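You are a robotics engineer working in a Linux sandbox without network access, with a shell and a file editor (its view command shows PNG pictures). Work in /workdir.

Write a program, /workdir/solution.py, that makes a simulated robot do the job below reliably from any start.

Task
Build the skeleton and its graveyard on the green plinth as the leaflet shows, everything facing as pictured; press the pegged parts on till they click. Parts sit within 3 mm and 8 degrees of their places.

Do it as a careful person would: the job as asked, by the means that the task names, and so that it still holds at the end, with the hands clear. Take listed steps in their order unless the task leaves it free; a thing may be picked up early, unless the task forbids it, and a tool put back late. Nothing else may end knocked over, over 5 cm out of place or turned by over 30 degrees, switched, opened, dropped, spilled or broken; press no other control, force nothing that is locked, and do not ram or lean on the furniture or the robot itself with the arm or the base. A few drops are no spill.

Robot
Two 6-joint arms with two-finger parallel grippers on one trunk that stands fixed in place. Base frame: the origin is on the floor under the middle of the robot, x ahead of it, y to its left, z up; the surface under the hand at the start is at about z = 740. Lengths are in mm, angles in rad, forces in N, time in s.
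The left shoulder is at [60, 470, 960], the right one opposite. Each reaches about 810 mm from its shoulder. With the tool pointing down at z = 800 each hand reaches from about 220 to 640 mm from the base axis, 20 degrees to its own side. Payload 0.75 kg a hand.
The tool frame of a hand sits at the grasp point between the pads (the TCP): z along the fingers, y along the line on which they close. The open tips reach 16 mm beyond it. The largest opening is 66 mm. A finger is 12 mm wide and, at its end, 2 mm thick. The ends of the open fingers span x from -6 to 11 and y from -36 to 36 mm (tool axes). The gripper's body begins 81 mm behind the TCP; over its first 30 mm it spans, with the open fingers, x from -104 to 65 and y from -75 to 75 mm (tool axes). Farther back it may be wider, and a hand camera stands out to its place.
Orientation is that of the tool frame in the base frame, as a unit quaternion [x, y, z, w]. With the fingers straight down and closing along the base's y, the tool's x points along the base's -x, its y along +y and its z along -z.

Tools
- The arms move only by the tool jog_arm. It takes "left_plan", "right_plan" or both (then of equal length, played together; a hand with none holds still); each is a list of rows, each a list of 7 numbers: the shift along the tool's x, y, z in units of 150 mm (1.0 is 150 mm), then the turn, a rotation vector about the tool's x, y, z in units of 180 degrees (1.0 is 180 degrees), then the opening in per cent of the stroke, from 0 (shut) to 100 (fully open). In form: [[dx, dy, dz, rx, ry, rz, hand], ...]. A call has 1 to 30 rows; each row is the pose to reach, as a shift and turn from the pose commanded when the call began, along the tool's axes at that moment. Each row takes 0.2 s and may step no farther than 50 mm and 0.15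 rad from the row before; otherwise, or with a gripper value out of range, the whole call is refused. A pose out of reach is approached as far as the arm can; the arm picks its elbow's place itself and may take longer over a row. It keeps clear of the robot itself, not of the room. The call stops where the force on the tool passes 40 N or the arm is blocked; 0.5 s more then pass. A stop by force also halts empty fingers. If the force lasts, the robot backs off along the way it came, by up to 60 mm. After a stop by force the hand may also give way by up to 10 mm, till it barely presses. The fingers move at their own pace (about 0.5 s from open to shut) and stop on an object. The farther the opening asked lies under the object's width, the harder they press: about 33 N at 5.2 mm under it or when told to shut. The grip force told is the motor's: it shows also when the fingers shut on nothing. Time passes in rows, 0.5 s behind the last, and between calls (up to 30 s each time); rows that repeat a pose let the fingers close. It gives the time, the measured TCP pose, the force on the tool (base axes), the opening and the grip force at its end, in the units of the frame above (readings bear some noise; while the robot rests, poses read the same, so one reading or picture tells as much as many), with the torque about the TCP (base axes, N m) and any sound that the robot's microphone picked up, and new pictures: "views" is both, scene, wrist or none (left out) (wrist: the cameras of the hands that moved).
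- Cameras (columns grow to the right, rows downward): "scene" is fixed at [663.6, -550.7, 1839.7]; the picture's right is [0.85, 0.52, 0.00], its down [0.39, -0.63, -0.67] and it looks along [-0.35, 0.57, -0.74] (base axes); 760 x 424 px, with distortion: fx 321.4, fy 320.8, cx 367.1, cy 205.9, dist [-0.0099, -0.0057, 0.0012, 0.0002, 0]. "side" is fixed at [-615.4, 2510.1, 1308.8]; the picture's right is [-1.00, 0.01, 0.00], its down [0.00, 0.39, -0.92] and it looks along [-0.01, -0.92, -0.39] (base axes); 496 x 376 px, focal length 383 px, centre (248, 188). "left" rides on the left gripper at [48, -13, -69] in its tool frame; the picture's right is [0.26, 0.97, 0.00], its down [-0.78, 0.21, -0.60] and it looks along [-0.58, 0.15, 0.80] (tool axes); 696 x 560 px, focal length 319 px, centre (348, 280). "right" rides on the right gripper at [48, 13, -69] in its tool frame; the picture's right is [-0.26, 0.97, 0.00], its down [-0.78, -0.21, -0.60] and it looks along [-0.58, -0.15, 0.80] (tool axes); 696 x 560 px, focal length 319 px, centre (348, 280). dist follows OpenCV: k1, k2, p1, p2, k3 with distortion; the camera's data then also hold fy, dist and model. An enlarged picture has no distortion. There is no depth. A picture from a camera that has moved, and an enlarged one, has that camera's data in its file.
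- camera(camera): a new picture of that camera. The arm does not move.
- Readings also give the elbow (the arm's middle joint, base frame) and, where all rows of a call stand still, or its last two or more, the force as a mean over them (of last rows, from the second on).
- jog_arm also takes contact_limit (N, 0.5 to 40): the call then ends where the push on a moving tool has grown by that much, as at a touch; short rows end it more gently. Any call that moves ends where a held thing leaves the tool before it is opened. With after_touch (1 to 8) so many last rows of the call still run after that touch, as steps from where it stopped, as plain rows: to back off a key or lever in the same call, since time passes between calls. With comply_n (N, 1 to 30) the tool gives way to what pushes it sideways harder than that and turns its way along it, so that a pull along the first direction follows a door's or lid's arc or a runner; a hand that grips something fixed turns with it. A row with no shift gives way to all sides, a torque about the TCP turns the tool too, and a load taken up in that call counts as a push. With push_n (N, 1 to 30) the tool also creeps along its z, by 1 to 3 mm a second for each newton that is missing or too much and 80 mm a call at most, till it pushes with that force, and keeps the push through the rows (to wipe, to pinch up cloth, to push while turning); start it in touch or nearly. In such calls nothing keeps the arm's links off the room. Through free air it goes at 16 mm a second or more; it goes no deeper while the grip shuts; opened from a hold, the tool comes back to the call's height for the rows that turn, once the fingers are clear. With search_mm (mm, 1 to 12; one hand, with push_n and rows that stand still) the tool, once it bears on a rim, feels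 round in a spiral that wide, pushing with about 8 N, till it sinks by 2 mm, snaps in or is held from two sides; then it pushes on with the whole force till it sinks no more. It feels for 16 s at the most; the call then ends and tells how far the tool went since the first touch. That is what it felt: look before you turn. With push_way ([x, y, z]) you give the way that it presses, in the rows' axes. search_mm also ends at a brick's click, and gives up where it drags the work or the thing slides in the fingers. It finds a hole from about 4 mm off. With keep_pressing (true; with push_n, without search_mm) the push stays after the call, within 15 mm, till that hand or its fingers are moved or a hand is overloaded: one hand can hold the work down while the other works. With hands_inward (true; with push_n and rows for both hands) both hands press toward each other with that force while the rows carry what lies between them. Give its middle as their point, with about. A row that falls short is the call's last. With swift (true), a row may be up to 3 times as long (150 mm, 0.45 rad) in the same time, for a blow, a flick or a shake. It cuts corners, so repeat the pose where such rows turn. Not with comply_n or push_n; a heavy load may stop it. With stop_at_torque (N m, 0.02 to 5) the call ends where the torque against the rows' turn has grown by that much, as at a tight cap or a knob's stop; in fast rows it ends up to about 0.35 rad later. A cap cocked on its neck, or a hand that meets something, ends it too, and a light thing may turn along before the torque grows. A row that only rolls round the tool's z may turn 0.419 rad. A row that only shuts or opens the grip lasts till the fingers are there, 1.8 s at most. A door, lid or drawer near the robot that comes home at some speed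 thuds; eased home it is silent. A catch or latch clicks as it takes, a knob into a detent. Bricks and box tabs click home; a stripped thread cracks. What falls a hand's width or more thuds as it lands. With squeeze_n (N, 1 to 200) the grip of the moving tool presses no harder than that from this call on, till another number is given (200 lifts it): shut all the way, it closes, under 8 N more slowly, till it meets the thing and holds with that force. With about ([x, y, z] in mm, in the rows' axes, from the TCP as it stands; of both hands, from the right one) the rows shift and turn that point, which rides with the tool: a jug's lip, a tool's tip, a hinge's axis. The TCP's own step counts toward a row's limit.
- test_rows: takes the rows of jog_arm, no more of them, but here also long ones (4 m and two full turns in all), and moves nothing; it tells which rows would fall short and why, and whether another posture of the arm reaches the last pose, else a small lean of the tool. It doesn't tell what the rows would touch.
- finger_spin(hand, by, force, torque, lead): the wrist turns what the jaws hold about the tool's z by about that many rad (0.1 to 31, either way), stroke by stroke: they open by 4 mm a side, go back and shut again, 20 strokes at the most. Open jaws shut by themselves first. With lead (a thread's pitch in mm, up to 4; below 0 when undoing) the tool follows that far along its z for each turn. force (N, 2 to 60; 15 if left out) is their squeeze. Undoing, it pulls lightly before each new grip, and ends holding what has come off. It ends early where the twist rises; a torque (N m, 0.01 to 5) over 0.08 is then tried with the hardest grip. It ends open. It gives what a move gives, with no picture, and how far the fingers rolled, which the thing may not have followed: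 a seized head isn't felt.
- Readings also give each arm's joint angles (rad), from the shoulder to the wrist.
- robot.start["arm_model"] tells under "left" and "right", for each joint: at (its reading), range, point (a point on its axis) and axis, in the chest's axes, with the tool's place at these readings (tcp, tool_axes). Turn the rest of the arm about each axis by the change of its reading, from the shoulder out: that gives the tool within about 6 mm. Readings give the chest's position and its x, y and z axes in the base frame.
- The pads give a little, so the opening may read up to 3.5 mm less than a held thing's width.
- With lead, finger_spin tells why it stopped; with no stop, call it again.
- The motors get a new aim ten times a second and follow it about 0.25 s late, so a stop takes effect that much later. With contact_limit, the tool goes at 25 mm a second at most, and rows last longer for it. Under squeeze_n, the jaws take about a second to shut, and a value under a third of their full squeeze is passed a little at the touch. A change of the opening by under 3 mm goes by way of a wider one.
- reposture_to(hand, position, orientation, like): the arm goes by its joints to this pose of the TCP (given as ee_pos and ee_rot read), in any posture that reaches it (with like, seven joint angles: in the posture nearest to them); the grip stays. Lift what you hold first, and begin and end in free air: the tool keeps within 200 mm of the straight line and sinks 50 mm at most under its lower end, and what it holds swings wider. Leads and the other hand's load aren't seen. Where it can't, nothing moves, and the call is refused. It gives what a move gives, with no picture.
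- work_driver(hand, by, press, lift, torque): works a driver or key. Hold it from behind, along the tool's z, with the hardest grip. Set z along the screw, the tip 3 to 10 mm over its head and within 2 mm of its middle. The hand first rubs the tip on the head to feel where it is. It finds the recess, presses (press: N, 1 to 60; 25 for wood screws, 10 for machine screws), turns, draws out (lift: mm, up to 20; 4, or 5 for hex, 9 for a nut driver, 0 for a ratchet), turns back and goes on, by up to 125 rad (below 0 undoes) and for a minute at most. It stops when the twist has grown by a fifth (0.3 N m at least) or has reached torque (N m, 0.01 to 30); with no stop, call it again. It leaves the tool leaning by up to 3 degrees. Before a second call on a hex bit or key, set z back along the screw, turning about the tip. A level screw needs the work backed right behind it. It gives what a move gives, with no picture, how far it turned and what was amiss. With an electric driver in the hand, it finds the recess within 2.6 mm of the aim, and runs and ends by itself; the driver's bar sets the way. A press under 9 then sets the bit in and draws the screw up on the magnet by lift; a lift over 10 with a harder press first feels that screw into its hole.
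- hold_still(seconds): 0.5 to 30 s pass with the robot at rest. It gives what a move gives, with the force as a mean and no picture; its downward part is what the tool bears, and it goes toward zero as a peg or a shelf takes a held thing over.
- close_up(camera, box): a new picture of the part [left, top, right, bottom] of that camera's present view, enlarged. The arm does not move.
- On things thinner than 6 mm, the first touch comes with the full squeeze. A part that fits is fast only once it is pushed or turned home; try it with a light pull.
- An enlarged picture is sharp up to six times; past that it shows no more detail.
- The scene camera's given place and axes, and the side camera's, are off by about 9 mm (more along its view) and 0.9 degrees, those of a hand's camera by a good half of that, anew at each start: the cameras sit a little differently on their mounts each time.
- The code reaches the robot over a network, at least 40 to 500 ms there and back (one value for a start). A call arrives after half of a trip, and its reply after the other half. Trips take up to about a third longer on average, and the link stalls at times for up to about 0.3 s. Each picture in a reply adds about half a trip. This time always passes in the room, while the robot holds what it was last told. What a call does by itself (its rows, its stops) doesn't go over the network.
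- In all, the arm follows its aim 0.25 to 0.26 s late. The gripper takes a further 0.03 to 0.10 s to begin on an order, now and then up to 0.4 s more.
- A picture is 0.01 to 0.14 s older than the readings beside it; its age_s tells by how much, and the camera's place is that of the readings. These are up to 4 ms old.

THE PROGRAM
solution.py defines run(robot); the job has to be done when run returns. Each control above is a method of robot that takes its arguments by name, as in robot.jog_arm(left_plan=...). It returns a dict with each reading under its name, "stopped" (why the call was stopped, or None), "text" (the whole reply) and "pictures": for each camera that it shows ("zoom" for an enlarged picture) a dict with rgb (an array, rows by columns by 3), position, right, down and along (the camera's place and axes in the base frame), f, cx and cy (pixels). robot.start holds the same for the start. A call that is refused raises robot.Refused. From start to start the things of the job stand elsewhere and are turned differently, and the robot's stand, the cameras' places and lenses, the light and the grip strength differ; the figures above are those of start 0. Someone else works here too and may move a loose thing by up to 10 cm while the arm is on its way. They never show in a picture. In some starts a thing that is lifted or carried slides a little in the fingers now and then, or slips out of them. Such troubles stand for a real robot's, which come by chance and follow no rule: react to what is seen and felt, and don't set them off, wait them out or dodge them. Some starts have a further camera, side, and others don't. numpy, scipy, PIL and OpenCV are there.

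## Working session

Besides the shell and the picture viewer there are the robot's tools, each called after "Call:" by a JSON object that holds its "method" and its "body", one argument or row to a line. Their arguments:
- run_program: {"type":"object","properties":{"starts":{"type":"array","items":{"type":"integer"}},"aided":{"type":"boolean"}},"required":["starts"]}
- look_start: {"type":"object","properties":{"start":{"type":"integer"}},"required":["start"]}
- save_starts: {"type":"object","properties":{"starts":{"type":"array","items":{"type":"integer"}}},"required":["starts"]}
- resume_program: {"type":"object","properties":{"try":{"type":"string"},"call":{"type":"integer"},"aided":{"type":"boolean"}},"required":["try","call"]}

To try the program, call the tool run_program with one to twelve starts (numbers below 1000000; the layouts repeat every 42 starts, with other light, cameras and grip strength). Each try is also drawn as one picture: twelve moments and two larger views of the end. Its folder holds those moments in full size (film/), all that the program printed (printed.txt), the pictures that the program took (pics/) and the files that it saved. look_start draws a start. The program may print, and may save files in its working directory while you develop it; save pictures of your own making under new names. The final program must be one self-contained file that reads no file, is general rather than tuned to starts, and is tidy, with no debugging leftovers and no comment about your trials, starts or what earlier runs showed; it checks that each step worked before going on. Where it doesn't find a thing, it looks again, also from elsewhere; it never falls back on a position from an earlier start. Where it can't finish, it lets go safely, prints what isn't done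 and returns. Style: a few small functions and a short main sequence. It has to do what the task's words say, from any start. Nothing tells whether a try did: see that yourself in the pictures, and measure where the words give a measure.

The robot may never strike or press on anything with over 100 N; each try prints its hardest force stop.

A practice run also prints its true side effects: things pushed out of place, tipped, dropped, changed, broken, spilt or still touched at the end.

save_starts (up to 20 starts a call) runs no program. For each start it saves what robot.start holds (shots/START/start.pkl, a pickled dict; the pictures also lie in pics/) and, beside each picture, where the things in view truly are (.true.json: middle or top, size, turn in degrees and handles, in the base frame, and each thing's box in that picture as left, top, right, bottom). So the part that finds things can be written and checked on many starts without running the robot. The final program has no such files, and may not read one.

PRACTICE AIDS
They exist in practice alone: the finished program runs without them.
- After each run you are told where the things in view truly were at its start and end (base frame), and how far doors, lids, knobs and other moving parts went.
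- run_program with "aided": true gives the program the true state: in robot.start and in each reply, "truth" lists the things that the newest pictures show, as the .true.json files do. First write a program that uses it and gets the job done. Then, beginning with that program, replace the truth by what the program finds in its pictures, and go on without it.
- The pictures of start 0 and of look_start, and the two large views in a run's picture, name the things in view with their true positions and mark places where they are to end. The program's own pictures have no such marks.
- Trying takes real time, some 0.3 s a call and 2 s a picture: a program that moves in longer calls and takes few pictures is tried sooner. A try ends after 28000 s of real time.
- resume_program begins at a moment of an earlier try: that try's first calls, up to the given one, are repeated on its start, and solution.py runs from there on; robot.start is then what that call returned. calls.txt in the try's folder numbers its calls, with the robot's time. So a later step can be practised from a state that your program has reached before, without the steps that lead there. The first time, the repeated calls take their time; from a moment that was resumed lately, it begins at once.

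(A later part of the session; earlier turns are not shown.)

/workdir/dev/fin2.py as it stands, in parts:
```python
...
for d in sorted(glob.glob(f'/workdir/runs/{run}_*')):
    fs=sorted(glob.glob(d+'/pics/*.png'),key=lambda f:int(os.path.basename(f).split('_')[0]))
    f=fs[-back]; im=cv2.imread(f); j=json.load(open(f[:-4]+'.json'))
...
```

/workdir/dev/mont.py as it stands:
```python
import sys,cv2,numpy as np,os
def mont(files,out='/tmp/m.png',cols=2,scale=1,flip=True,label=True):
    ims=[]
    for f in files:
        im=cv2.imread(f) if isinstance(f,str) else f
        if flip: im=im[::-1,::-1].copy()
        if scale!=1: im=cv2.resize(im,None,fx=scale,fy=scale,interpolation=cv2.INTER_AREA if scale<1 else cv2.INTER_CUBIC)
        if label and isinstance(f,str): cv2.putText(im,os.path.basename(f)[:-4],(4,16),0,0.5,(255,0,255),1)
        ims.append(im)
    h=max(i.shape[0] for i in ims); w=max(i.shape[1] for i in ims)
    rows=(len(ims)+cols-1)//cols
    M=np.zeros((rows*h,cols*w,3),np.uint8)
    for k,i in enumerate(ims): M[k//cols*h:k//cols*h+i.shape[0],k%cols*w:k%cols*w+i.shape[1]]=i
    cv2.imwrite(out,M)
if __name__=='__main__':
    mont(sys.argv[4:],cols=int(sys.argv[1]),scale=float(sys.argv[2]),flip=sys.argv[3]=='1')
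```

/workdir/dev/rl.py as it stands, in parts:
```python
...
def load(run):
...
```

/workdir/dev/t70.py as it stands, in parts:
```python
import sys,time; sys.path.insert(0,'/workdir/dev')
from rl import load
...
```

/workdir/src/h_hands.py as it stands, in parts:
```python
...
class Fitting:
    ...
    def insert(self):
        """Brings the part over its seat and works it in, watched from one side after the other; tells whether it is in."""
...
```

View /tmp/m.png

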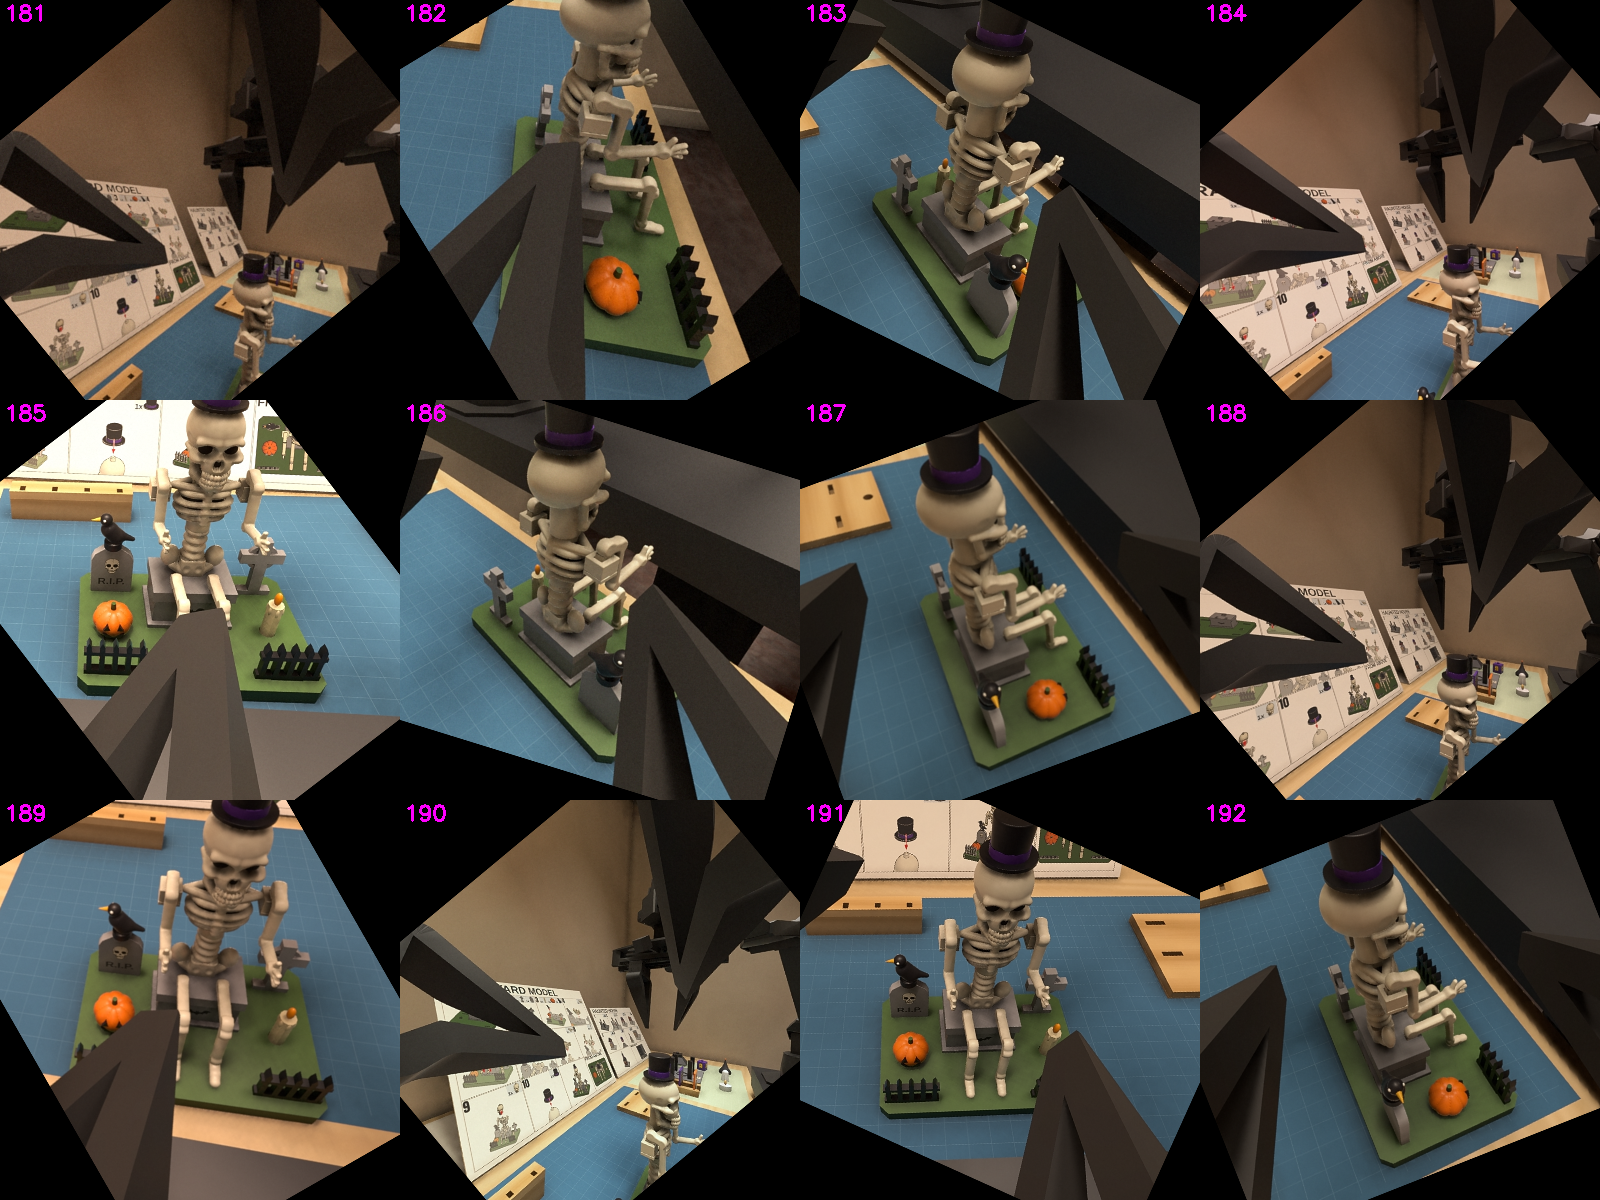

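```bash
cd /workdir/dev; export OMP_NUM_THREADS=1; cat > /tmp/v.py <<'E'
import sys,glob,os,json,cv2,numpy as np
sys.path.insert(0,'/workdir/dev')
from mont import mont
ims=[]
for s in ('181','182','188','190'):
    d=f'/workdir/runs/042_start{s}'
    fs=sorted(glob.glob(d+'/pics/*.png'),key=lambda f:int(os.path.basename(f).split('_')[0]))
    im=cv2.imread(sorted(glob.glob(d+'/film/*.png'))[-1]); h,w=im.shape[:2]
    c=im[int(h*.43):int(h*.72),int(w*.52):int(w*.68)]
    ims.append(cv2.resize(c,(400,400),interpolation=cv2.INTER_CUBIC)); cv2.putText(ims[-1],s,(4,20),0,0.7,(255,0,255),2)
    for f in (fs[-4],fs[-1],fs[-10]):
        im=cv2.imread(f); ims.append(cv2.resize(im[::-1,::-1],(400,322),interpolation=cv2.INTER_AREA)); cv2.putText(ims[-1],os.path.basename(f),(4,20),0,0.5,(255,0,255),1)
mont(ims,cols=4,flip=False)
E
rm -f /tmp/m.png; python /tmp/v.py
```

```text
(no output)
```

View /tmp/m.png

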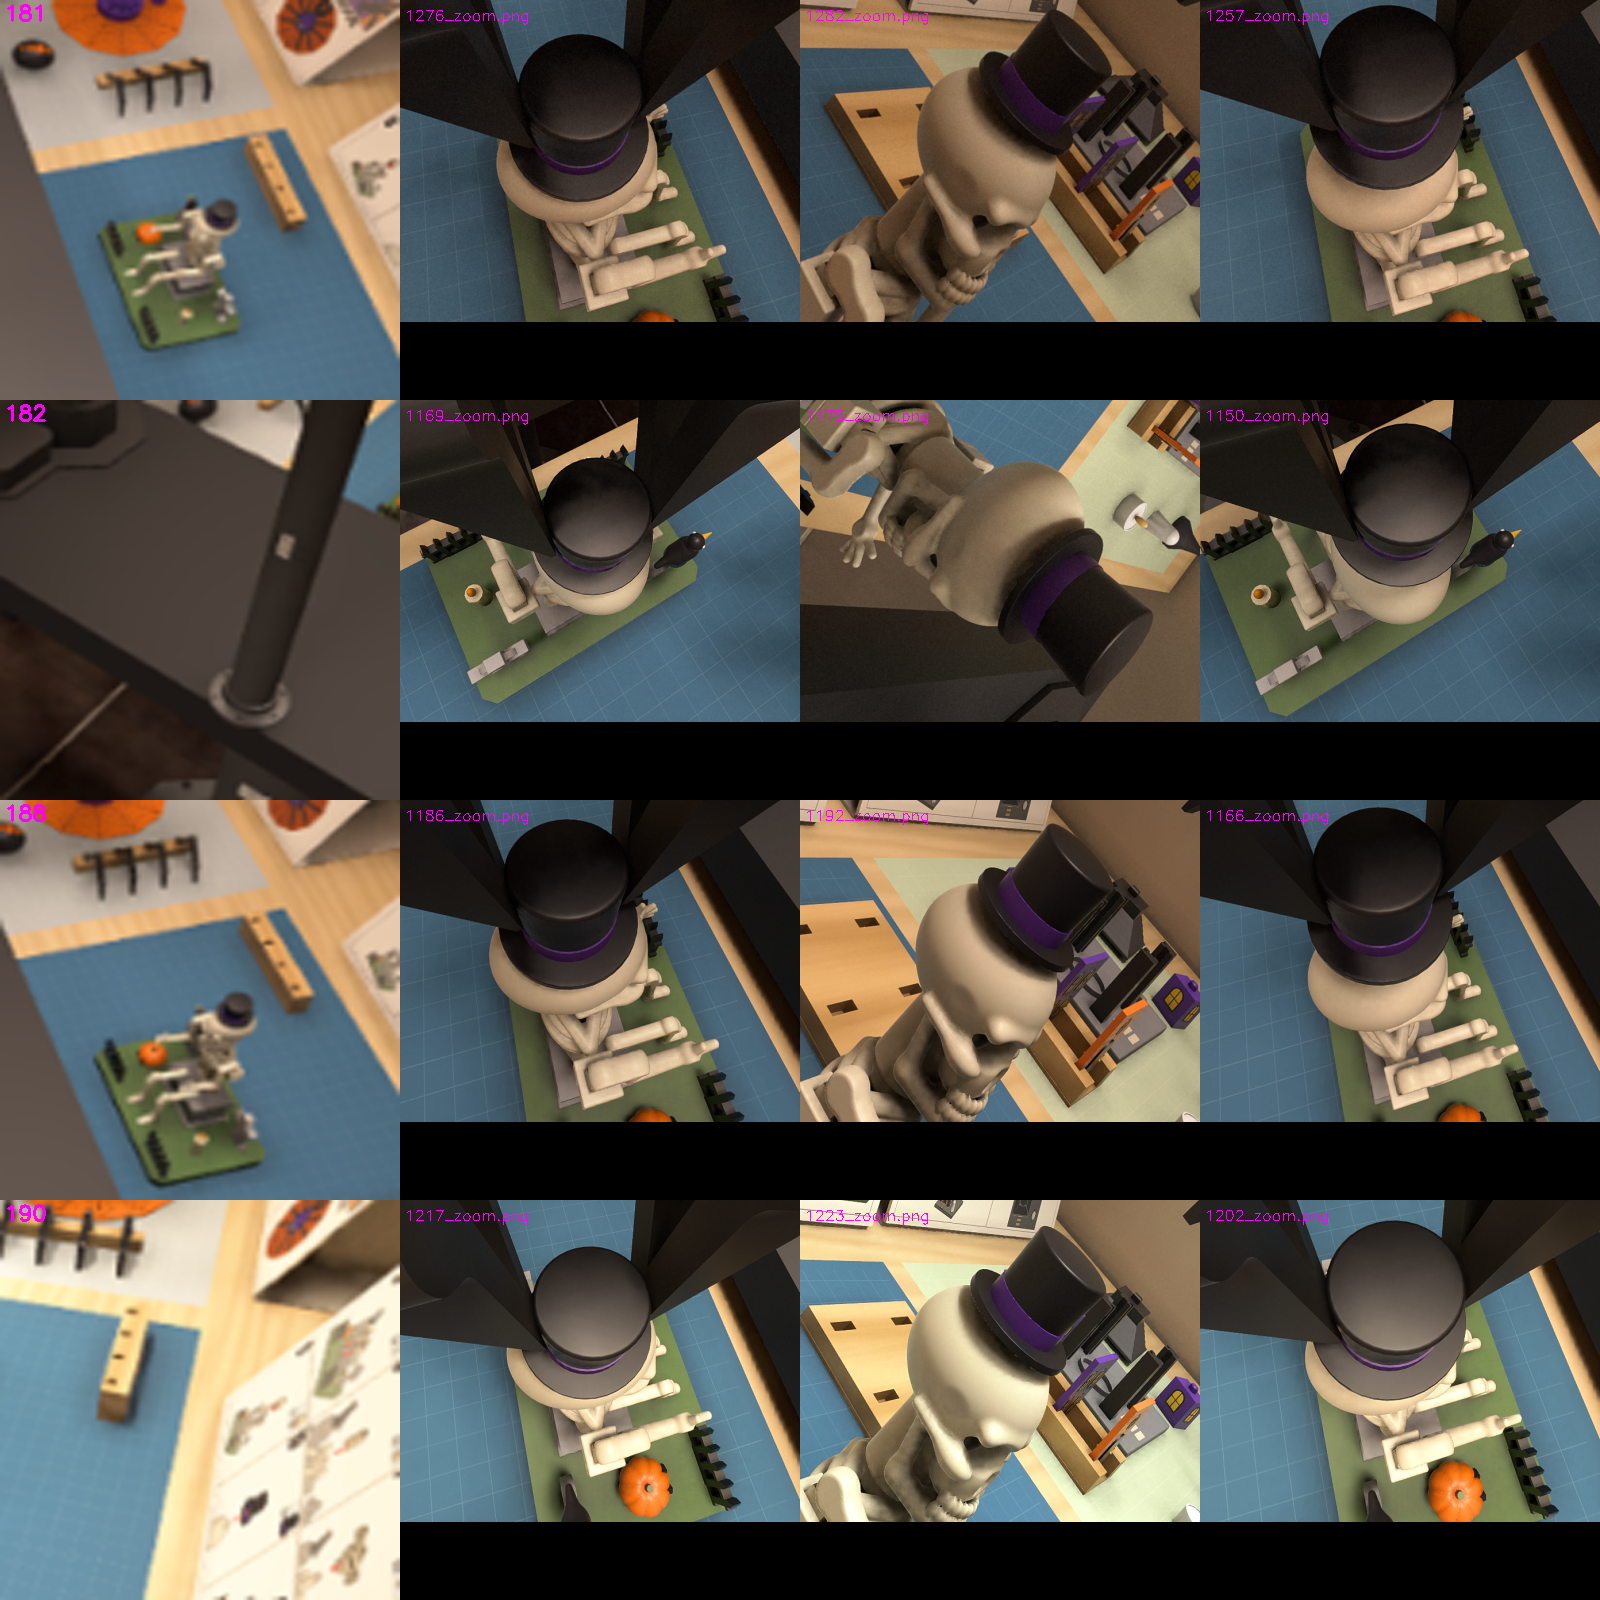

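```bash
cd /workdir/dev; export OMP_NUM_THREADS=1; cat > /tmp/v.py <<'E'
import sys,glob,os,json,cv2,numpy as np
sys.path.insert(0,'/workdir/dev')
from mont import mont
ims=[]
for s,P in (('181',(353,66,820)),('188',(348,56,820)),('190',(298,-64,775))):
    d=f'/workdir/runs/042_start{s}'
    fs=sorted(glob.glob(d+'/pics/*.png'),key=lambda f:-int(os.path.basename(f).split('_')[0]))
    n=0; last=None
    for f in fs:
        j=json.load(open(f[:-4]+'.json'))
        v=np.array(P)-j['position']; c=np.array([v@j['right'],v@j['down'],v@j['along']])
        u=c[:2]/c[2]*j['f']+[j['cx'],j['cy']]
        if c[2]>0 and 60<u[0]<636 and 60<u[1]<500 and (last is None or np.linalg.norm(np.array(j['position'])-last)>25):
            last=np.array(j['position'])
            im=cv2.imread(f); ims.append(cv2.resize(im[::-1,::-1],(400,322),interpolation=cv2.INTER_AREA)); cv2.putText(ims[-1],s+' '+os.path.basename(f)+' of '+os.path.basename(fs[0])[:4],(4,20),0,0.5,(255,0,255),1)
            n+=1
            if n==4: break
mont(ims,cols=4,flip=False)
E
rm -f /tmp/m.png; python /tmp/v.py
```

```text
(no output)
```

View /tmp/m.png

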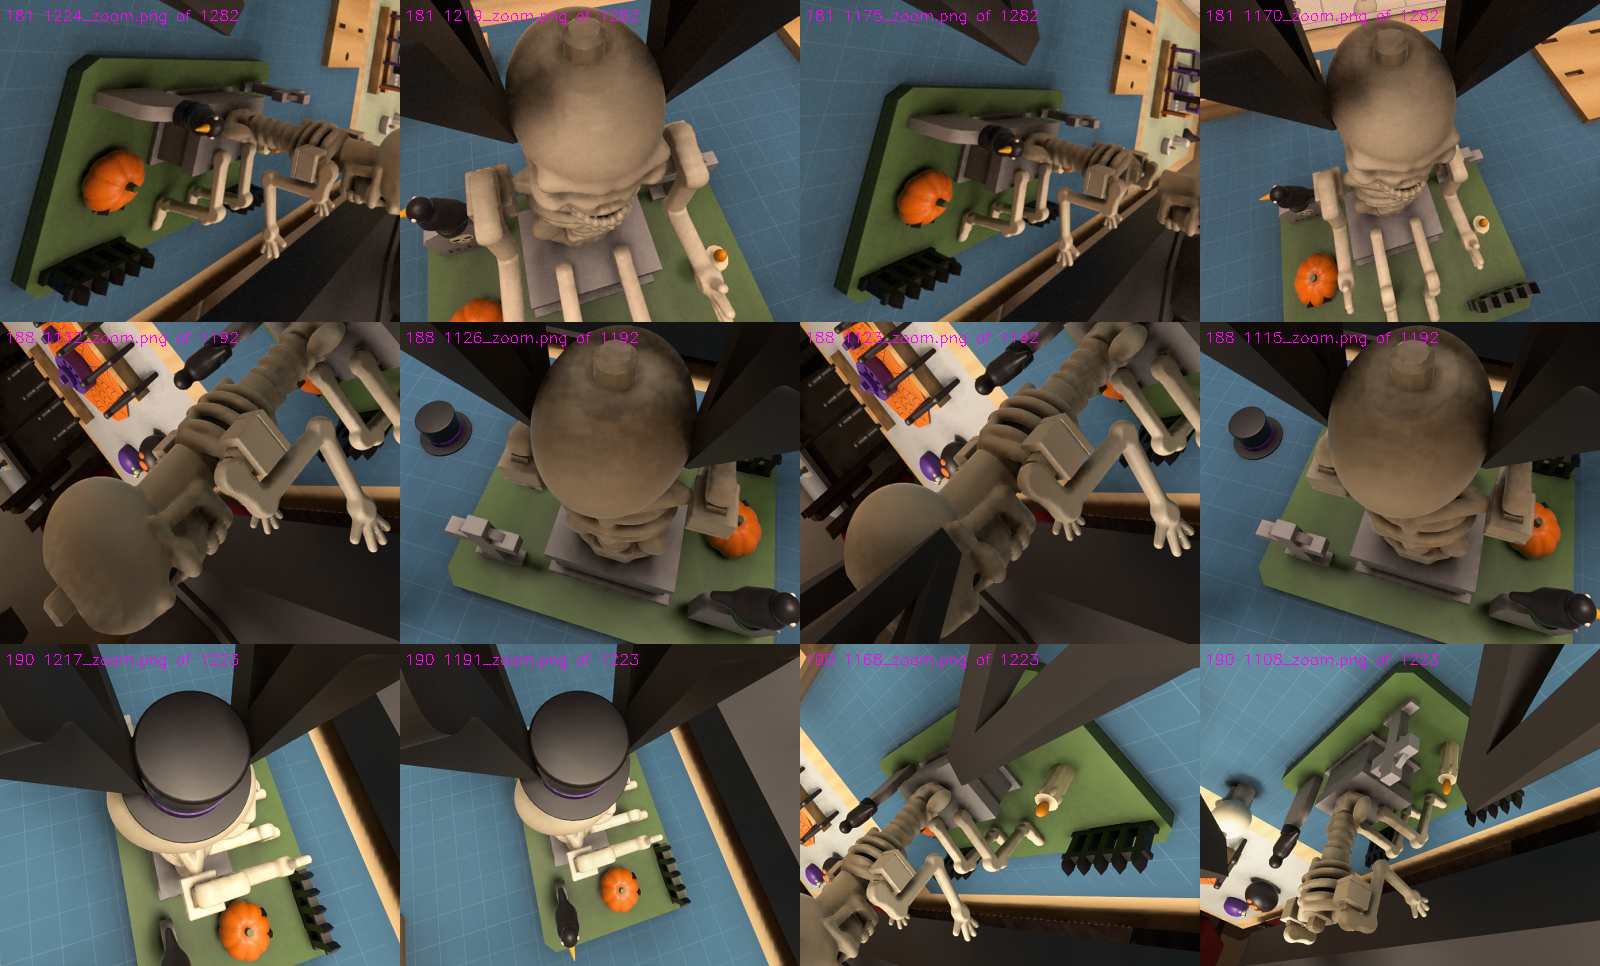

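```bash
cd /workdir; cat runs/042_start192/printed.txt | head -5; cat runs/042_start192/pics/$(ls runs/042_start192/pics | grep json | sort -n | tail -1); grep -n "reposture" runs/042_start192/calls.txt runs/042_start189/calls.txt runs/042_start191/calls.txt; for s in 192 189 191; do echo $s; awk '$4=="camera"{printf "%s(%s) ",$1,$2}' runs/042_start$s/calls.txt; echo; done; ls runs/042_start192/pics | grep png | sort -n | tail -150 | tr '\n' ' '
```

```text
Trying again after Lost(skull).
Trying again after Trouble('stopped in row 9 (right hand): the held thing left the tool; the commanded pose is now the measured one').
The fence is pressed home.
The fence is pressed home.
The cross is pressed home.
{"position": [387.5, 178.6, 1057.6], "right": [-0.9696, 0.0978, 0.2244], "down": [-0.0488, 0.8208, -0.5691], "along": [-0.2398, -0.5627, -0.7911], "f": 1283.9, "cx": 333.9, "cy": 813.1, "age_s": 0.04}runs/042_start192/calls.txt:2:2 2.8 s reposture_to
runs/042_start192/calls.txt:6:6 8.2 s reposture_to
runs/042_start192/calls.txt:228:228 568.9 s reposture_to
runs/042_start192/calls.txt:1165:1165 2466.8 s reposture_to
runs/042_start189/calls.txt:2:2 2.8 s reposture_to
runs/042_start189/calls.txt:6:6 9.1 s reposture_to
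runs/042_start191/calls.txt:2:2 2.9 s reposture_to
runs/042_start191/calls.txt:6:6 9.1 s reposture_to
192
9(12.3) 12(15.9) 15(18.9) 18(22.3) 23(27.7) 26(31.3) 29(34.3) 32(37.7) 35(42.5) 63(106.4) 88(197.6) 94(216.6) 103(250.4) 114(271.5) 119(277.0) 125(285.6) 128(288.7) 131(292.1) 171(370.9) 175(403.0) 181(425.3) 233(577.5) 239(658.6) 244(666.3) 1125(2212.8) 1130(2268.9) 1134(2287.5) 1143(2385.3) 
189
9(12.4) 12(15.9) 15(18.8) 18(22.1) 23(27.4) 26(30.9) 29(33.8) 32(37.1) 35(41.6) 60(101.0) 87(193.4) 95(221.8) 105(250.5) 119(292.9) 129(312.7) 141(333.8) 149(344.2) 154(350.8) 168(374.3) 175(383.5) 189(407.5) 202(424.7) 215(443.8) 223(455.2) 226(458.4) 236(473.0) 1109(1961.0) 1126(2063.3) 1142(2129.9) 1158(2191.7) 1174(2254.9) 
191
9(13.1) 12(16.8) 15(19.9) 18(23.3) 23(28.9) 26(32.6) 29(35.6) 32(39.1) 35(44.1) 63(109.5) 87(187.2) 96(218.8) 103(238.1) 116(275.0) 125(289.1) 137(314.4) 140(317.5) 515(954.2) 518(957.8) 521(961.8) 526(985.3) 531(993.1) 535(1002.4) 538(1006.6) 541(1010.2) 549(1044.1) 
819_zoom.png 823_zoom.png 824_zoom.png 836_zoom.png 837_zoom.png 841_zoom.png 851_zoom.png 856_zoom.png 857_zoom.png 858_zoom.png 863_zoom.png 864_zoom.png 872_zoom.png 873_zoom.png 877_zoom.png 878_zoom.png 881_zoom.png 882_zoom.png 887_zoom.png 888_zoom.png 892_zoom.png 893_zoom.png 906_zoom.png 907_zoom.png 911_zoom.png 922_zoom.png 927_zoom.png 928_zoom.png 929_zoom.png 933_zoom.png 934_zoom.png 938_zoom.png 939_zoom.png 944_zoom.png 945_zoom.png 949_zoom.png 950_zoom.png 962_zoom.png 963_zoom.png 967_zoom.png 974_zoom.png 980_zoom.png 981_zoom.png 982_zoom.png 984_zoom.png 985_zoom.png 993_zoom.png 994_zoom.png 997_zoom.png 998_zoom.png 1002_zoom.png 1003_zoom.png 1014_zoom.png 1015_zoom.png 1021_zoom.png 1030_zoom.png 1036_zoom.png 1037_zoom.png 1038_zoom.png 1042_zoom.png 1043_zoom.png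 1047_zoom.png 1048_zoom.png 1053_zoom.png 1054_zoom.png 1058_zoom.png 1059_zoom.png 1069_zoom.png 1070_zoom.png 1076_zoom.png 1087_zoom.png 1092_zoom.png 1093_zoom.png 1094_zoom.png 1099_zoom.png 1100_zoom.png 1103_zoom.png 1104_zoom.png 1110_zoom.png 1111_zoom.png 1115_zoom.png 1116_zoom.png 1127_zoom.png 1128_zoom.png 1130_zoom.png 1140_zoom.png 1147_zoom.png 1148_zoom.png 1149_zoom.png 1154_zoom.png 1155_zoom.png 1157_zoom.png 1158_zoom.png 1163_zoom.png 1164_zoom.png 1168_zoom.png 1169_zoom.png 1184_zoom.png 1190_left.png 1191_zoom.png 1192_zoom.png 1196_left.png 1197_zoom.png 1200_left.png 1201_zoom.png 1202_zoom.png 1203_zoom.png 1204_zoom.png 1210_right.png 1211_zoom.png 1212_zoom.png 1222_zoom.png 1223_zoom.png 1229_zoom.png 1242_zoom.png 1243_zoom.png 1249_zoom.png 1263_zoom.png 1264_zoom.png 1268_zoom.png 1292_zoom.png 1293_zoom.png 1298_zoom.png 1306_zoom.png 1315_zoom.png 1316_zoom.png 1317_zoom.png 1321_zoom.png 1322_zoom.png 1330_zoom.png 1331_zoom.png 1334_zoom.png 1335_zoom.png 1339_zoom.png 1340_zoom.png 1352_zoom.png 1353_zoom.png 1357_zoom.png 1363_zoom.png 1371_zoom.png 1372_zoom.png 1373_zoom.png 1379_zoom.png 1380_zoom.png 1387_zoom.png 1388_zoom.png 1391_zoom.png 1392_zoom.png 1396_zoom.png 1397_zoom.png 
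```

```bash
cd /workdir; export OMP_NUM_THREADS=1; sed -n 1118,1182p runs/042_start192/calls.txt | tr '\n' ';'; P=runs/042_start192/pics; rm -f /tmp/m.png; python dev/mont.py 4 0.57 1 $(for n in 1184 1190 1191 1196 1197 1200 1201 1202 1203 1204 1210 1211 1212 1222 1223 1229 1242 1243 1249 1263; do ls $P/${n}_*.png; done); for n in 1184 1222 1223 1229 1242 1243 1249 1263 1264 1268; do echo $n $(cat $P/${n}_*.json | cut -c1-150); done
```

```text
1118 2200.0 s jog_arm;1119 2200.0 s close_up;1120 2201.7 s test_rows;1121 2208.3 s jog_arm;1122 2209.1 s jog_arm;1123 2209.2 s test_rows;1124 2212.7 s jog_arm;1125 2212.8 s camera;1126 2213.0 s close_up;1127 2241.3 s close_up;1128 2266.1 s test_rows;1129 2268.8 s jog_arm;1130 2268.9 s camera;1131 2269.1 s close_up;1132 2283.8 s test_rows;1133 2287.4 s jog_arm;1134 2287.5 s camera;1135 2287.7 s close_up;1136 2311.0 s close_up;1137 2332.3 s close_up;1138 2354.9 s close_up;1139 2379.4 s test_rows;1140 2381.6 s jog_arm;1141 2381.7 s test_rows;1142 2385.3 s jog_arm;1143 2385.3 s camera;1144 2385.6 s close_up;1145 2410.8 s close_up;1146 2437.4 s test_rows;1147 2441.0 s jog_arm;1148 2443.6 s test_rows;1149 2443.7 s test_rows;1150 2443.8 s test_rows;1151 2443.9 s test_rows;1152 2444.0 s test_rows;1153 2450.6 s jog_arm;1154 2451.3 s jog_arm;1155 2451.4 s close_up;1156 2453.4 s close_up;1157 2455.9 s jog_arm;1158 2457.3 s jog_arm;1159 2458.6 s jog_arm;1160 2460.0 s jog_arm;1161 2461.4 s jog_arm;1162 2461.5 s close_up;1163 2463.2 s jog_arm;1164 2466.0 s jog_arm;1165 2466.8 s reposture_to;1166 2466.8 s test_rows;1167 2472.6 s jog_arm;1168 2475.3 s test_rows;1169 2475.4 s test_rows;1170 2475.6 s test_rows;1171 2475.7 s test_rows;1172 2475.9 s test_rows;1173 2482.5 s jog_arm;1174 2483.3 s jog_arm;1175 2483.4 s close_up;1176 2485.0 s close_up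;1177 2487.7 s jog_arm;1178 2489.1 s jog_arm;1179 2490.4 s jog_arm;1180 2491.8 s jog_arm;1181 2493.2 s jog_arm;1182 2493.3 s close_up;1184 {"position": [407.1, 157.0, 865.4], "right": [-0.5223, -0.6606, 0.5393], "down": [-0.1048, 0.6774, 0.7282], "along": [-0.8463, 0.3238, -0.4229], "f":
1222 {"position": [415.2, 157.8, 877.2], "right": [-0.5205, -0.6623, 0.5389], "down": [-0.1019, 0.6748, 0.7309], "along": [-0.8478, 0.3255, -0.4187], "f":
1223 {"position": [415.3, 157.7, 877.3], "right": [-0.5207, -0.6621, 0.5389], "down": [-0.102, 0.6749, 0.7308], "along": [-0.8477, 0.3256, -0.4189], "f": 7
1229 {"position": [382.6, 153.5, 840.6], "right": [-0.498, -0.6739, 0.5457], "down": [-0.1338, 0.6815, 0.7195], "along": [-0.8568, 0.2853, -0.4295], "f": 5
1242 {"position": [407.9, 210.2, 901.7], "right": [-0.4534, -0.6665, 0.5918], "down": [-0.3327, 0.7426, 0.5813], "along": [-0.8269, 0.0667, -0.5585], "f":
1243 {"position": [408.2, 210.1, 901.9], "right": [-0.4539, -0.6663, 0.5917], "down": [-0.3331, 0.7428, 0.5807], "along": [-0.8265, 0.0665, -0.5591], "f":
1249 {"position": [375.5, 184.0, 848.5], "right": [-0.4561, -0.6644, 0.5921], "down": [-0.3472, 0.7455, 0.569], "along": [-0.8193, 0.0539, -0.5708], "f": 5
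1263 {"position": [433.7, -119.0, 1006.4], "right": [0.9656, 0.16, 0.205], "down": [0.2233, -0.9141, -0.3386], "along": [0.1332, 0.3727, -0.9183], "f": 965
1264 {"position": [433.6, -119.0, 1006.4], "right": [0.9657, 0.16, 0.2048], "down": [0.2232, -0.9141, -0.3386], "along": [0.133, 0.3727, -0.9184], "f": 128
1268 {"position": [435.5, -57.9, 966.6], "right": [0.9694, 0.1166, 0.2163], "down": [0.1912, -0.9108, -0.3658], "along": [0.1544, 0.3959, -0.9053], "f": 92
```

View /tmp/m.png

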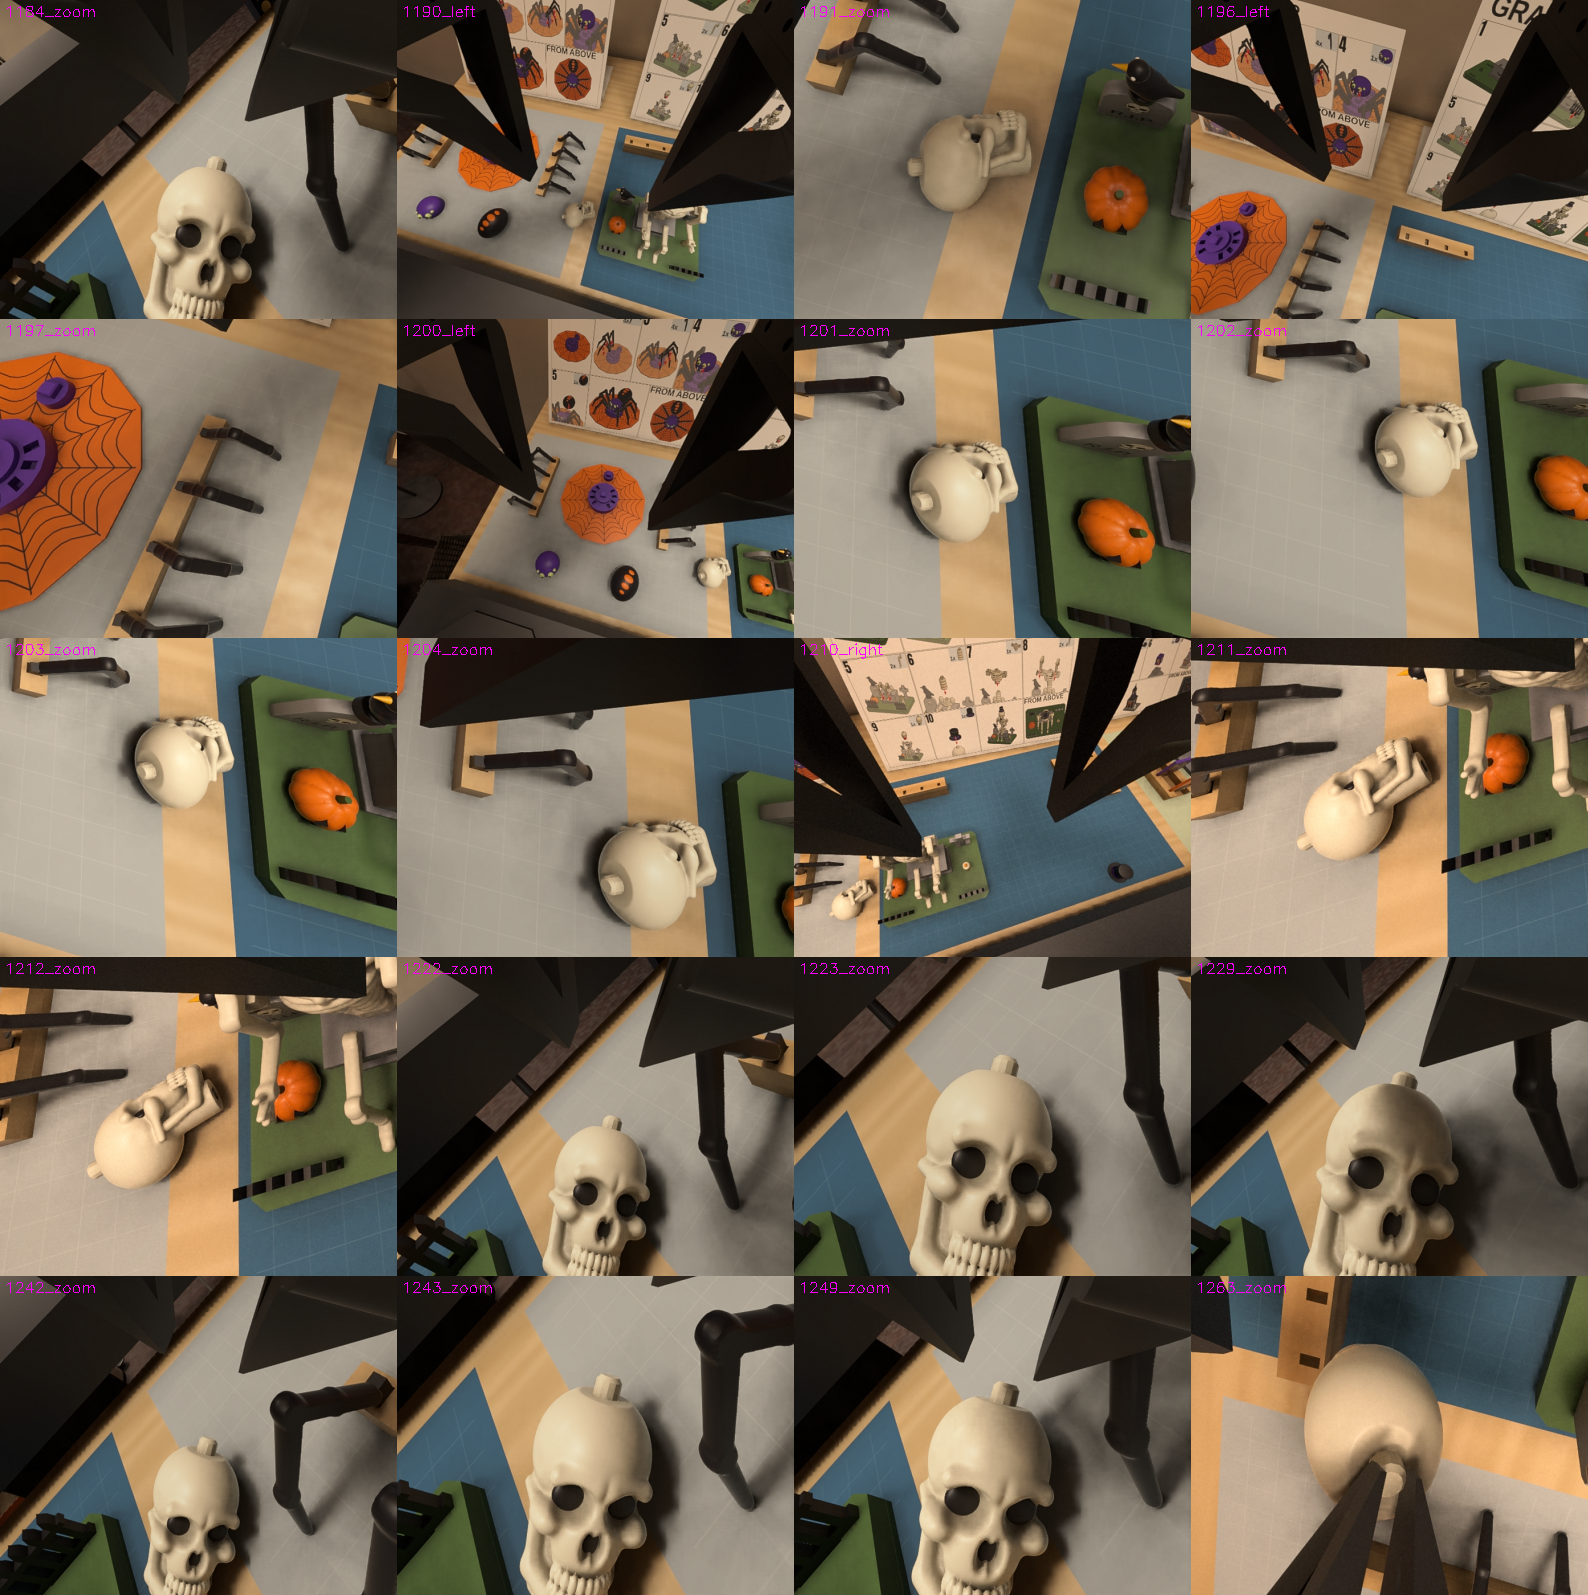

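```bash
cd /workdir; export OMP_NUM_THREADS=1; P=runs/042_start189/pics; ls $P | grep png | sort -n | awk -F_ '$1>1140 && $1<1290' | tr '\n' ' '; echo; sed -n 1092,1200p runs/042_start189/calls.txt | awk '{printf "%s %s %s; ",$1,$2,substr($4,1,5)}'; rm -f /tmp/m.png; python dev/mont.py 5 0.45 1 $(ls $P | grep png | sort -n | awk -F_ '$1>1150 && $1<1275' | head -30 | sed "s#^#$P/#")
```

```text
1143_zoom.png 1144_zoom.png 1146_zoom.png 1147_zoom.png 1152_zoom.png 1153_zoom.png 1157_zoom.png 1158_zoom.png 1170_zoom.png 1175_left.png 1176_zoom.png 1177_zoom.png 1178_zoom.png 1188_zoom.png 1193_left.png 1194_zoom.png 1195_zoom.png 1204_zoom.png 1210_left.png 1211_zoom.png 1212_zoom.png 1221_zoom.png 1226_left.png 1227_zoom.png 1228_zoom.png 1238_zoom.png 1243_left.png 1244_zoom.png 1245_zoom.png 1254_zoom.png 1255_zoom.png 1259_zoom.png 1272_zoom.png 1273_zoom.png 1279_zoom.png 
1092 1929.7 close; 1093 1930.9 test_; 1094 1931.0 test_; 1095 1931.1 test_; 1096 1937.6 jog_a; 1097 1938.8 jog_a; 1098 1938.9 test_; 1099 1943.6 jog_a; 1100 1945.0 test_; 1101 1945.1 test_; 1102 1945.2 test_; 1103 1950.2 jog_a; 1104 1950.2 close; 1105 1952.3 test_; 1106 1957.3 jog_a; 1107 1957.4 test_; 1108 1961.0 jog_a; 1109 1961.0 camer; 1110 1961.2 close; 1111 1986.3 close; 1112 2016.3 close; 1113 2039.8 test_; 1114 2043.3 jog_a; 1115 2046.5 test_; 1116 2046.6 test_; 1117 2046.7 test_; 1118 2046.8 test_; 1119 2046.9 test_; 1120 2052.0 jog_a; 1121 2052.1 close; 1122 2054.5 test_; 1123 2059.7 jog_a; 1124 2059.7 test_; 1125 2063.3 jog_a; 1126 2063.3 camer; 1127 2063.6 close; 1128 2087.4 close; 1129 2108.8 test_; 1130 2112.3 jog_a; 1131 2114.4 test_; 1132 2114.5 test_; 1133 2114.6 test_; 1134 2114.6 test_; 1135 2114.7 test_; 1136 2119.7 jog_a; 1137 2119.7 close; 1138 2121.3 test_; 1139 2126.3 jog_a;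 1140 2126.3 test_; 1141 2129.9 jog_a; 1142 2129.9 camer; 1143 2130.1 close; 1144 2150.0 close; 1145 2168.8 test_; 1146 2172.4 jog_a; 1147 2175.0 test_; 1148 2175.1 test_; 1149 2175.2 test_; 1150 2175.2 test_; 1151 2175.3 test_; 1152 2180.5 jog_a; 1153 2180.5 close; 1154 2182.8 test_; 1155 2188.1 jog_a; 1156 2188.2 test_; 1157 2191.7 jog_a; 1158 2191.7 camer; 1159 2192.0 close; 1160 2213.2 close; 1161 2231.9 test_; 1162 2235.4 jog_a; 1163 2238.6 test_; 1164 2238.7 test_; 1165 2238.8 test_; 1166 2238.8 test_; 1167 2238.9 test_; 1168 2244.1 jog_a; 1169 2244.1 close; 1170 2246.1 test_; 1171 2251.2 jog_a; 1172 2251.3 test_; 1173 2254.9 jog_a; 1174 2254.9 camer; 1175 2255.1 close; 1176 2277.6 close; 1177 2299.9 test_; 1178 2303.5 jog_a; 1179 2306.3 test_; 1180 2306.4 test_; 1181 2306.5 test_; 1182 2306.5 test_; 1183 2306.6 test_; 1184 2311.6 jog_a; 1185 2311.6 close; 1186 2313.6 close; 1187 2316.5 jog_a; 1188 2317.8 jog_a; 1189 2319.3 jog_a; 1190 2319.3 close; 1191 2322.2 jog_a; 1192 2323.7 jog_a; 1193 2325.1 jog_a; 1194 2326.4 jog_a; 1195 2327.8 jog_a; 1196 2329.1 jog_a; 1197 2331.9 jog_a; 1198 2332.0 test_; 1199 2336.5 jog_a; 1200 2336.6 test_; 
```

View /tmp/m.png

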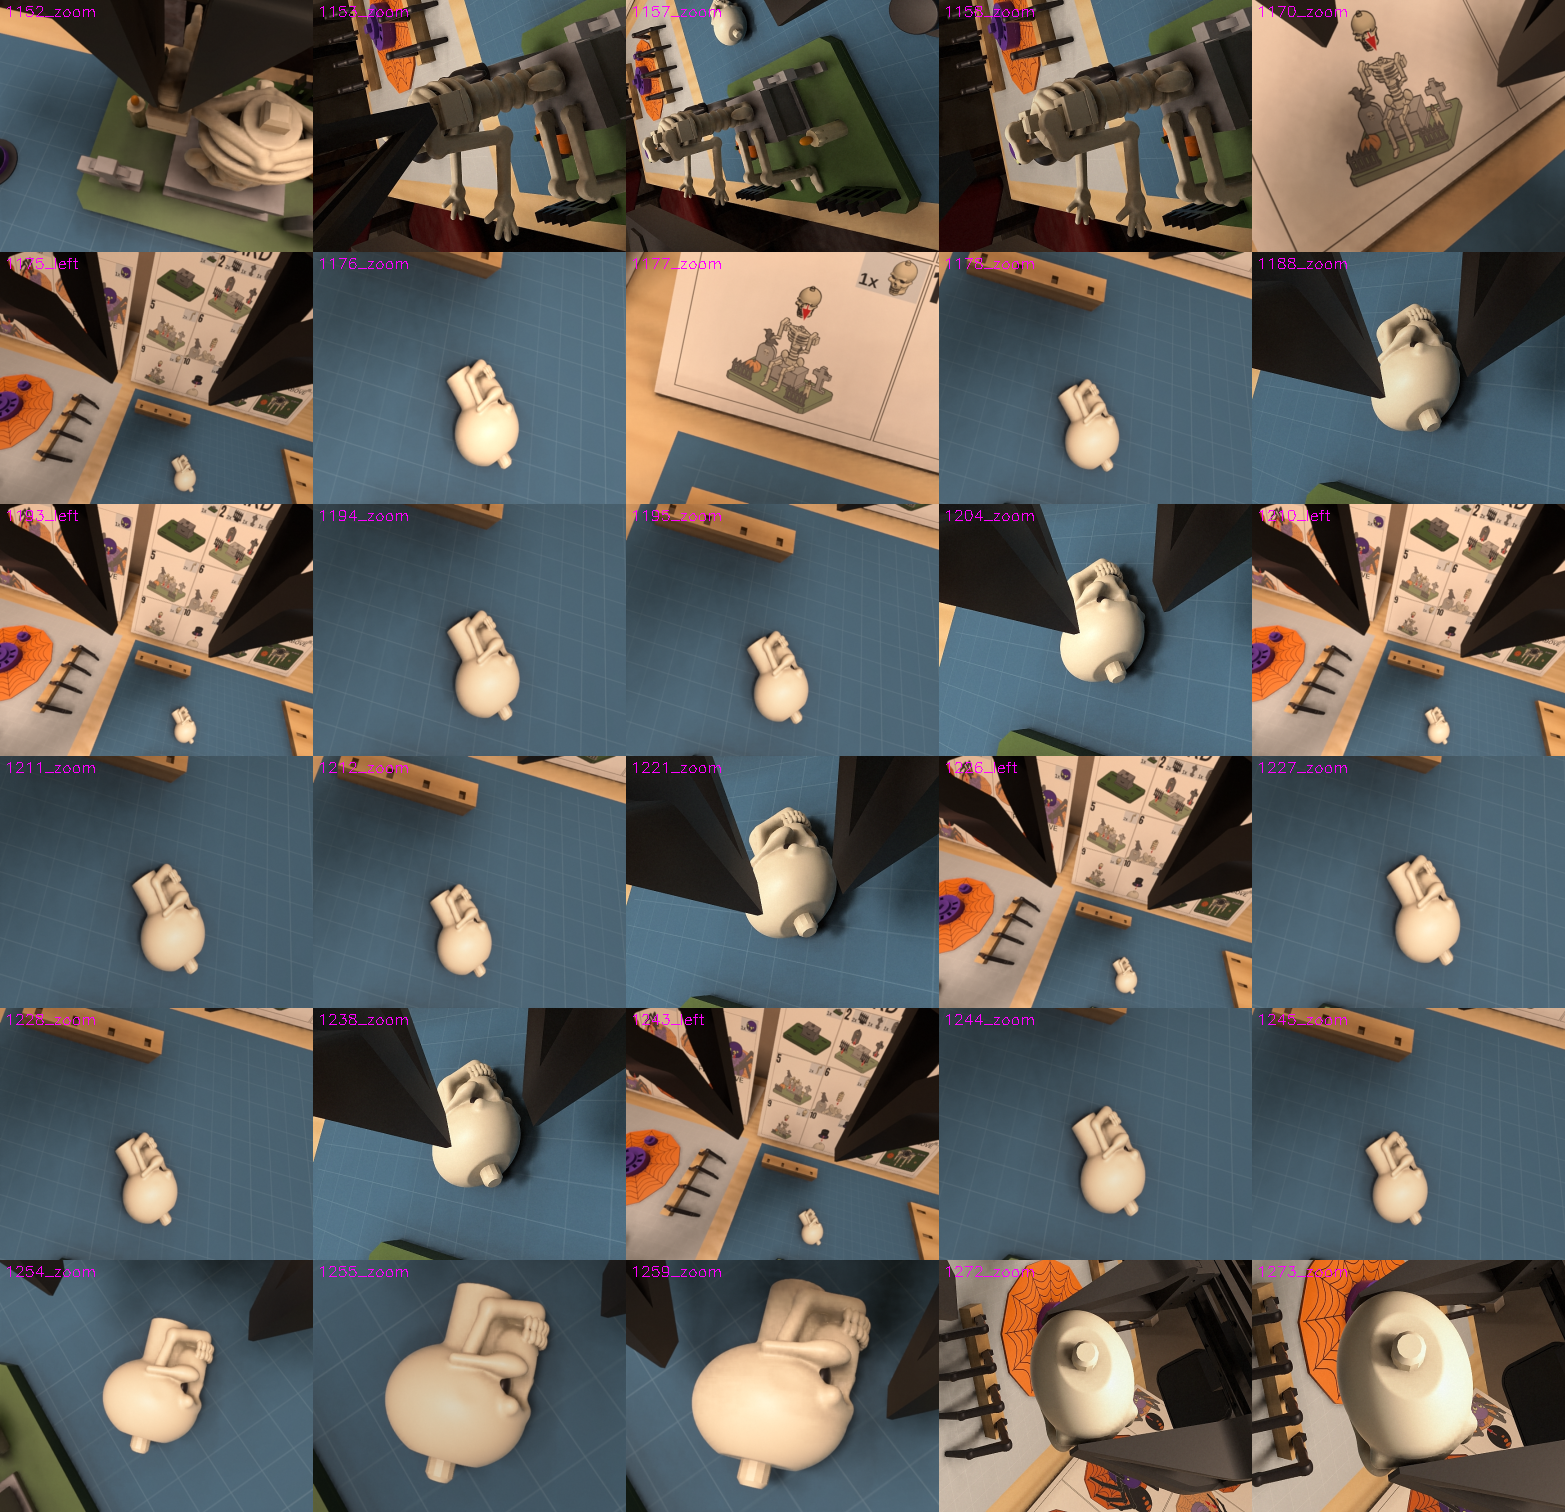

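```bash
cd /workdir; export OMP_NUM_THREADS=1; P=runs/042_start189/pics; ls $P | grep png | sort -n | awk -F_ '$1>85 && $1<330' | tr '\n' ' '; rm -f /tmp/m.png; python dev/mont.py 8 0.28 1 $(ls $P | grep png | sort -n | awk -F_ '$1>108 && $1<330' | head -80 | sed "s#^#$P/#")
```

```text
086_zoom.png 091_zoom.png 095_zoom.png 100_zoom.png 105_zoom.png 110_left.png 111_zoom.png 112_zoom.png 114_zoom.png 115_zoom.png 117_zoom.png 121_left.png 122_zoom.png 123_zoom.png 124_zoom.png 125_zoom.png 127_zoom.png 128_zoom.png 129_zoom.png 133_left.png 134_zoom.png 135_zoom.png 136_zoom.png 137_zoom.png 139_zoom.png 140_zoom.png 141_zoom.png 142_zoom.png 144_zoom.png 145_zoom.png 146_zoom.png 150_left.png 151_zoom.png 152_zoom.png 153_zoom.png 154_zoom.png 155_zoom.png 161_right.png 162_zoom.png 163_zoom.png 164_zoom.png 165_zoom.png 166_zoom.png 167_zoom.png 168_zoom.png 169_zoom.png 171_zoom.png 174_right.png 175_zoom.png 176_zoom.png 177_zoom.png 178_zoom.png 179_zoom.png 182_right.png 183_zoom.png 184_zoom.png 188_right.png 189_zoom.png 190_zoom.png 191_zoom.png 192_zoom.png 193_zoom.png 194_zoom.png 195_zoom.png 196_zoom.png 197_zoom.png 203_left.png 204_zoom.png 205_zoom.png 206_zoom.png 207_zoom.png 210_left.png 211_zoom.png 212_zoom.png 214_zoom.png 215_zoom.png 216_zoom.png 217_zoom.png 218_zoom.png 219_zoom.png 220_zoom.png 221_zoom.png 222_zoom.png 226_left.png 227_zoom.png 228_zoom.png 229_zoom.png 230_zoom.png 231_zoom.png 232_zoom.png 233_zoom.png 234_zoom.png 239_right.png 240_zoom.png 241_zoom.png 242_zoom.png 243_zoom.png 245_zoom.png 246_zoom.png 247_zoom.png 248_zoom.png 249_zoom.png 250_zoom.png 253_right.png 254_zoom.png 255_zoom.png 256_zoom.png 257_zoom.png 258_zoom.png 262_right.png 265_right.png 266_zoom.png 267_zoom.png 268_zoom.png 269_zoom.png 270_zoom.png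 275_left.png 276_zoom.png 284_zoom.png 285_zoom.png 290_zoom.png 314_zoom.png 315_zoom.png 318_zoom.png 328_zoom.png 
```

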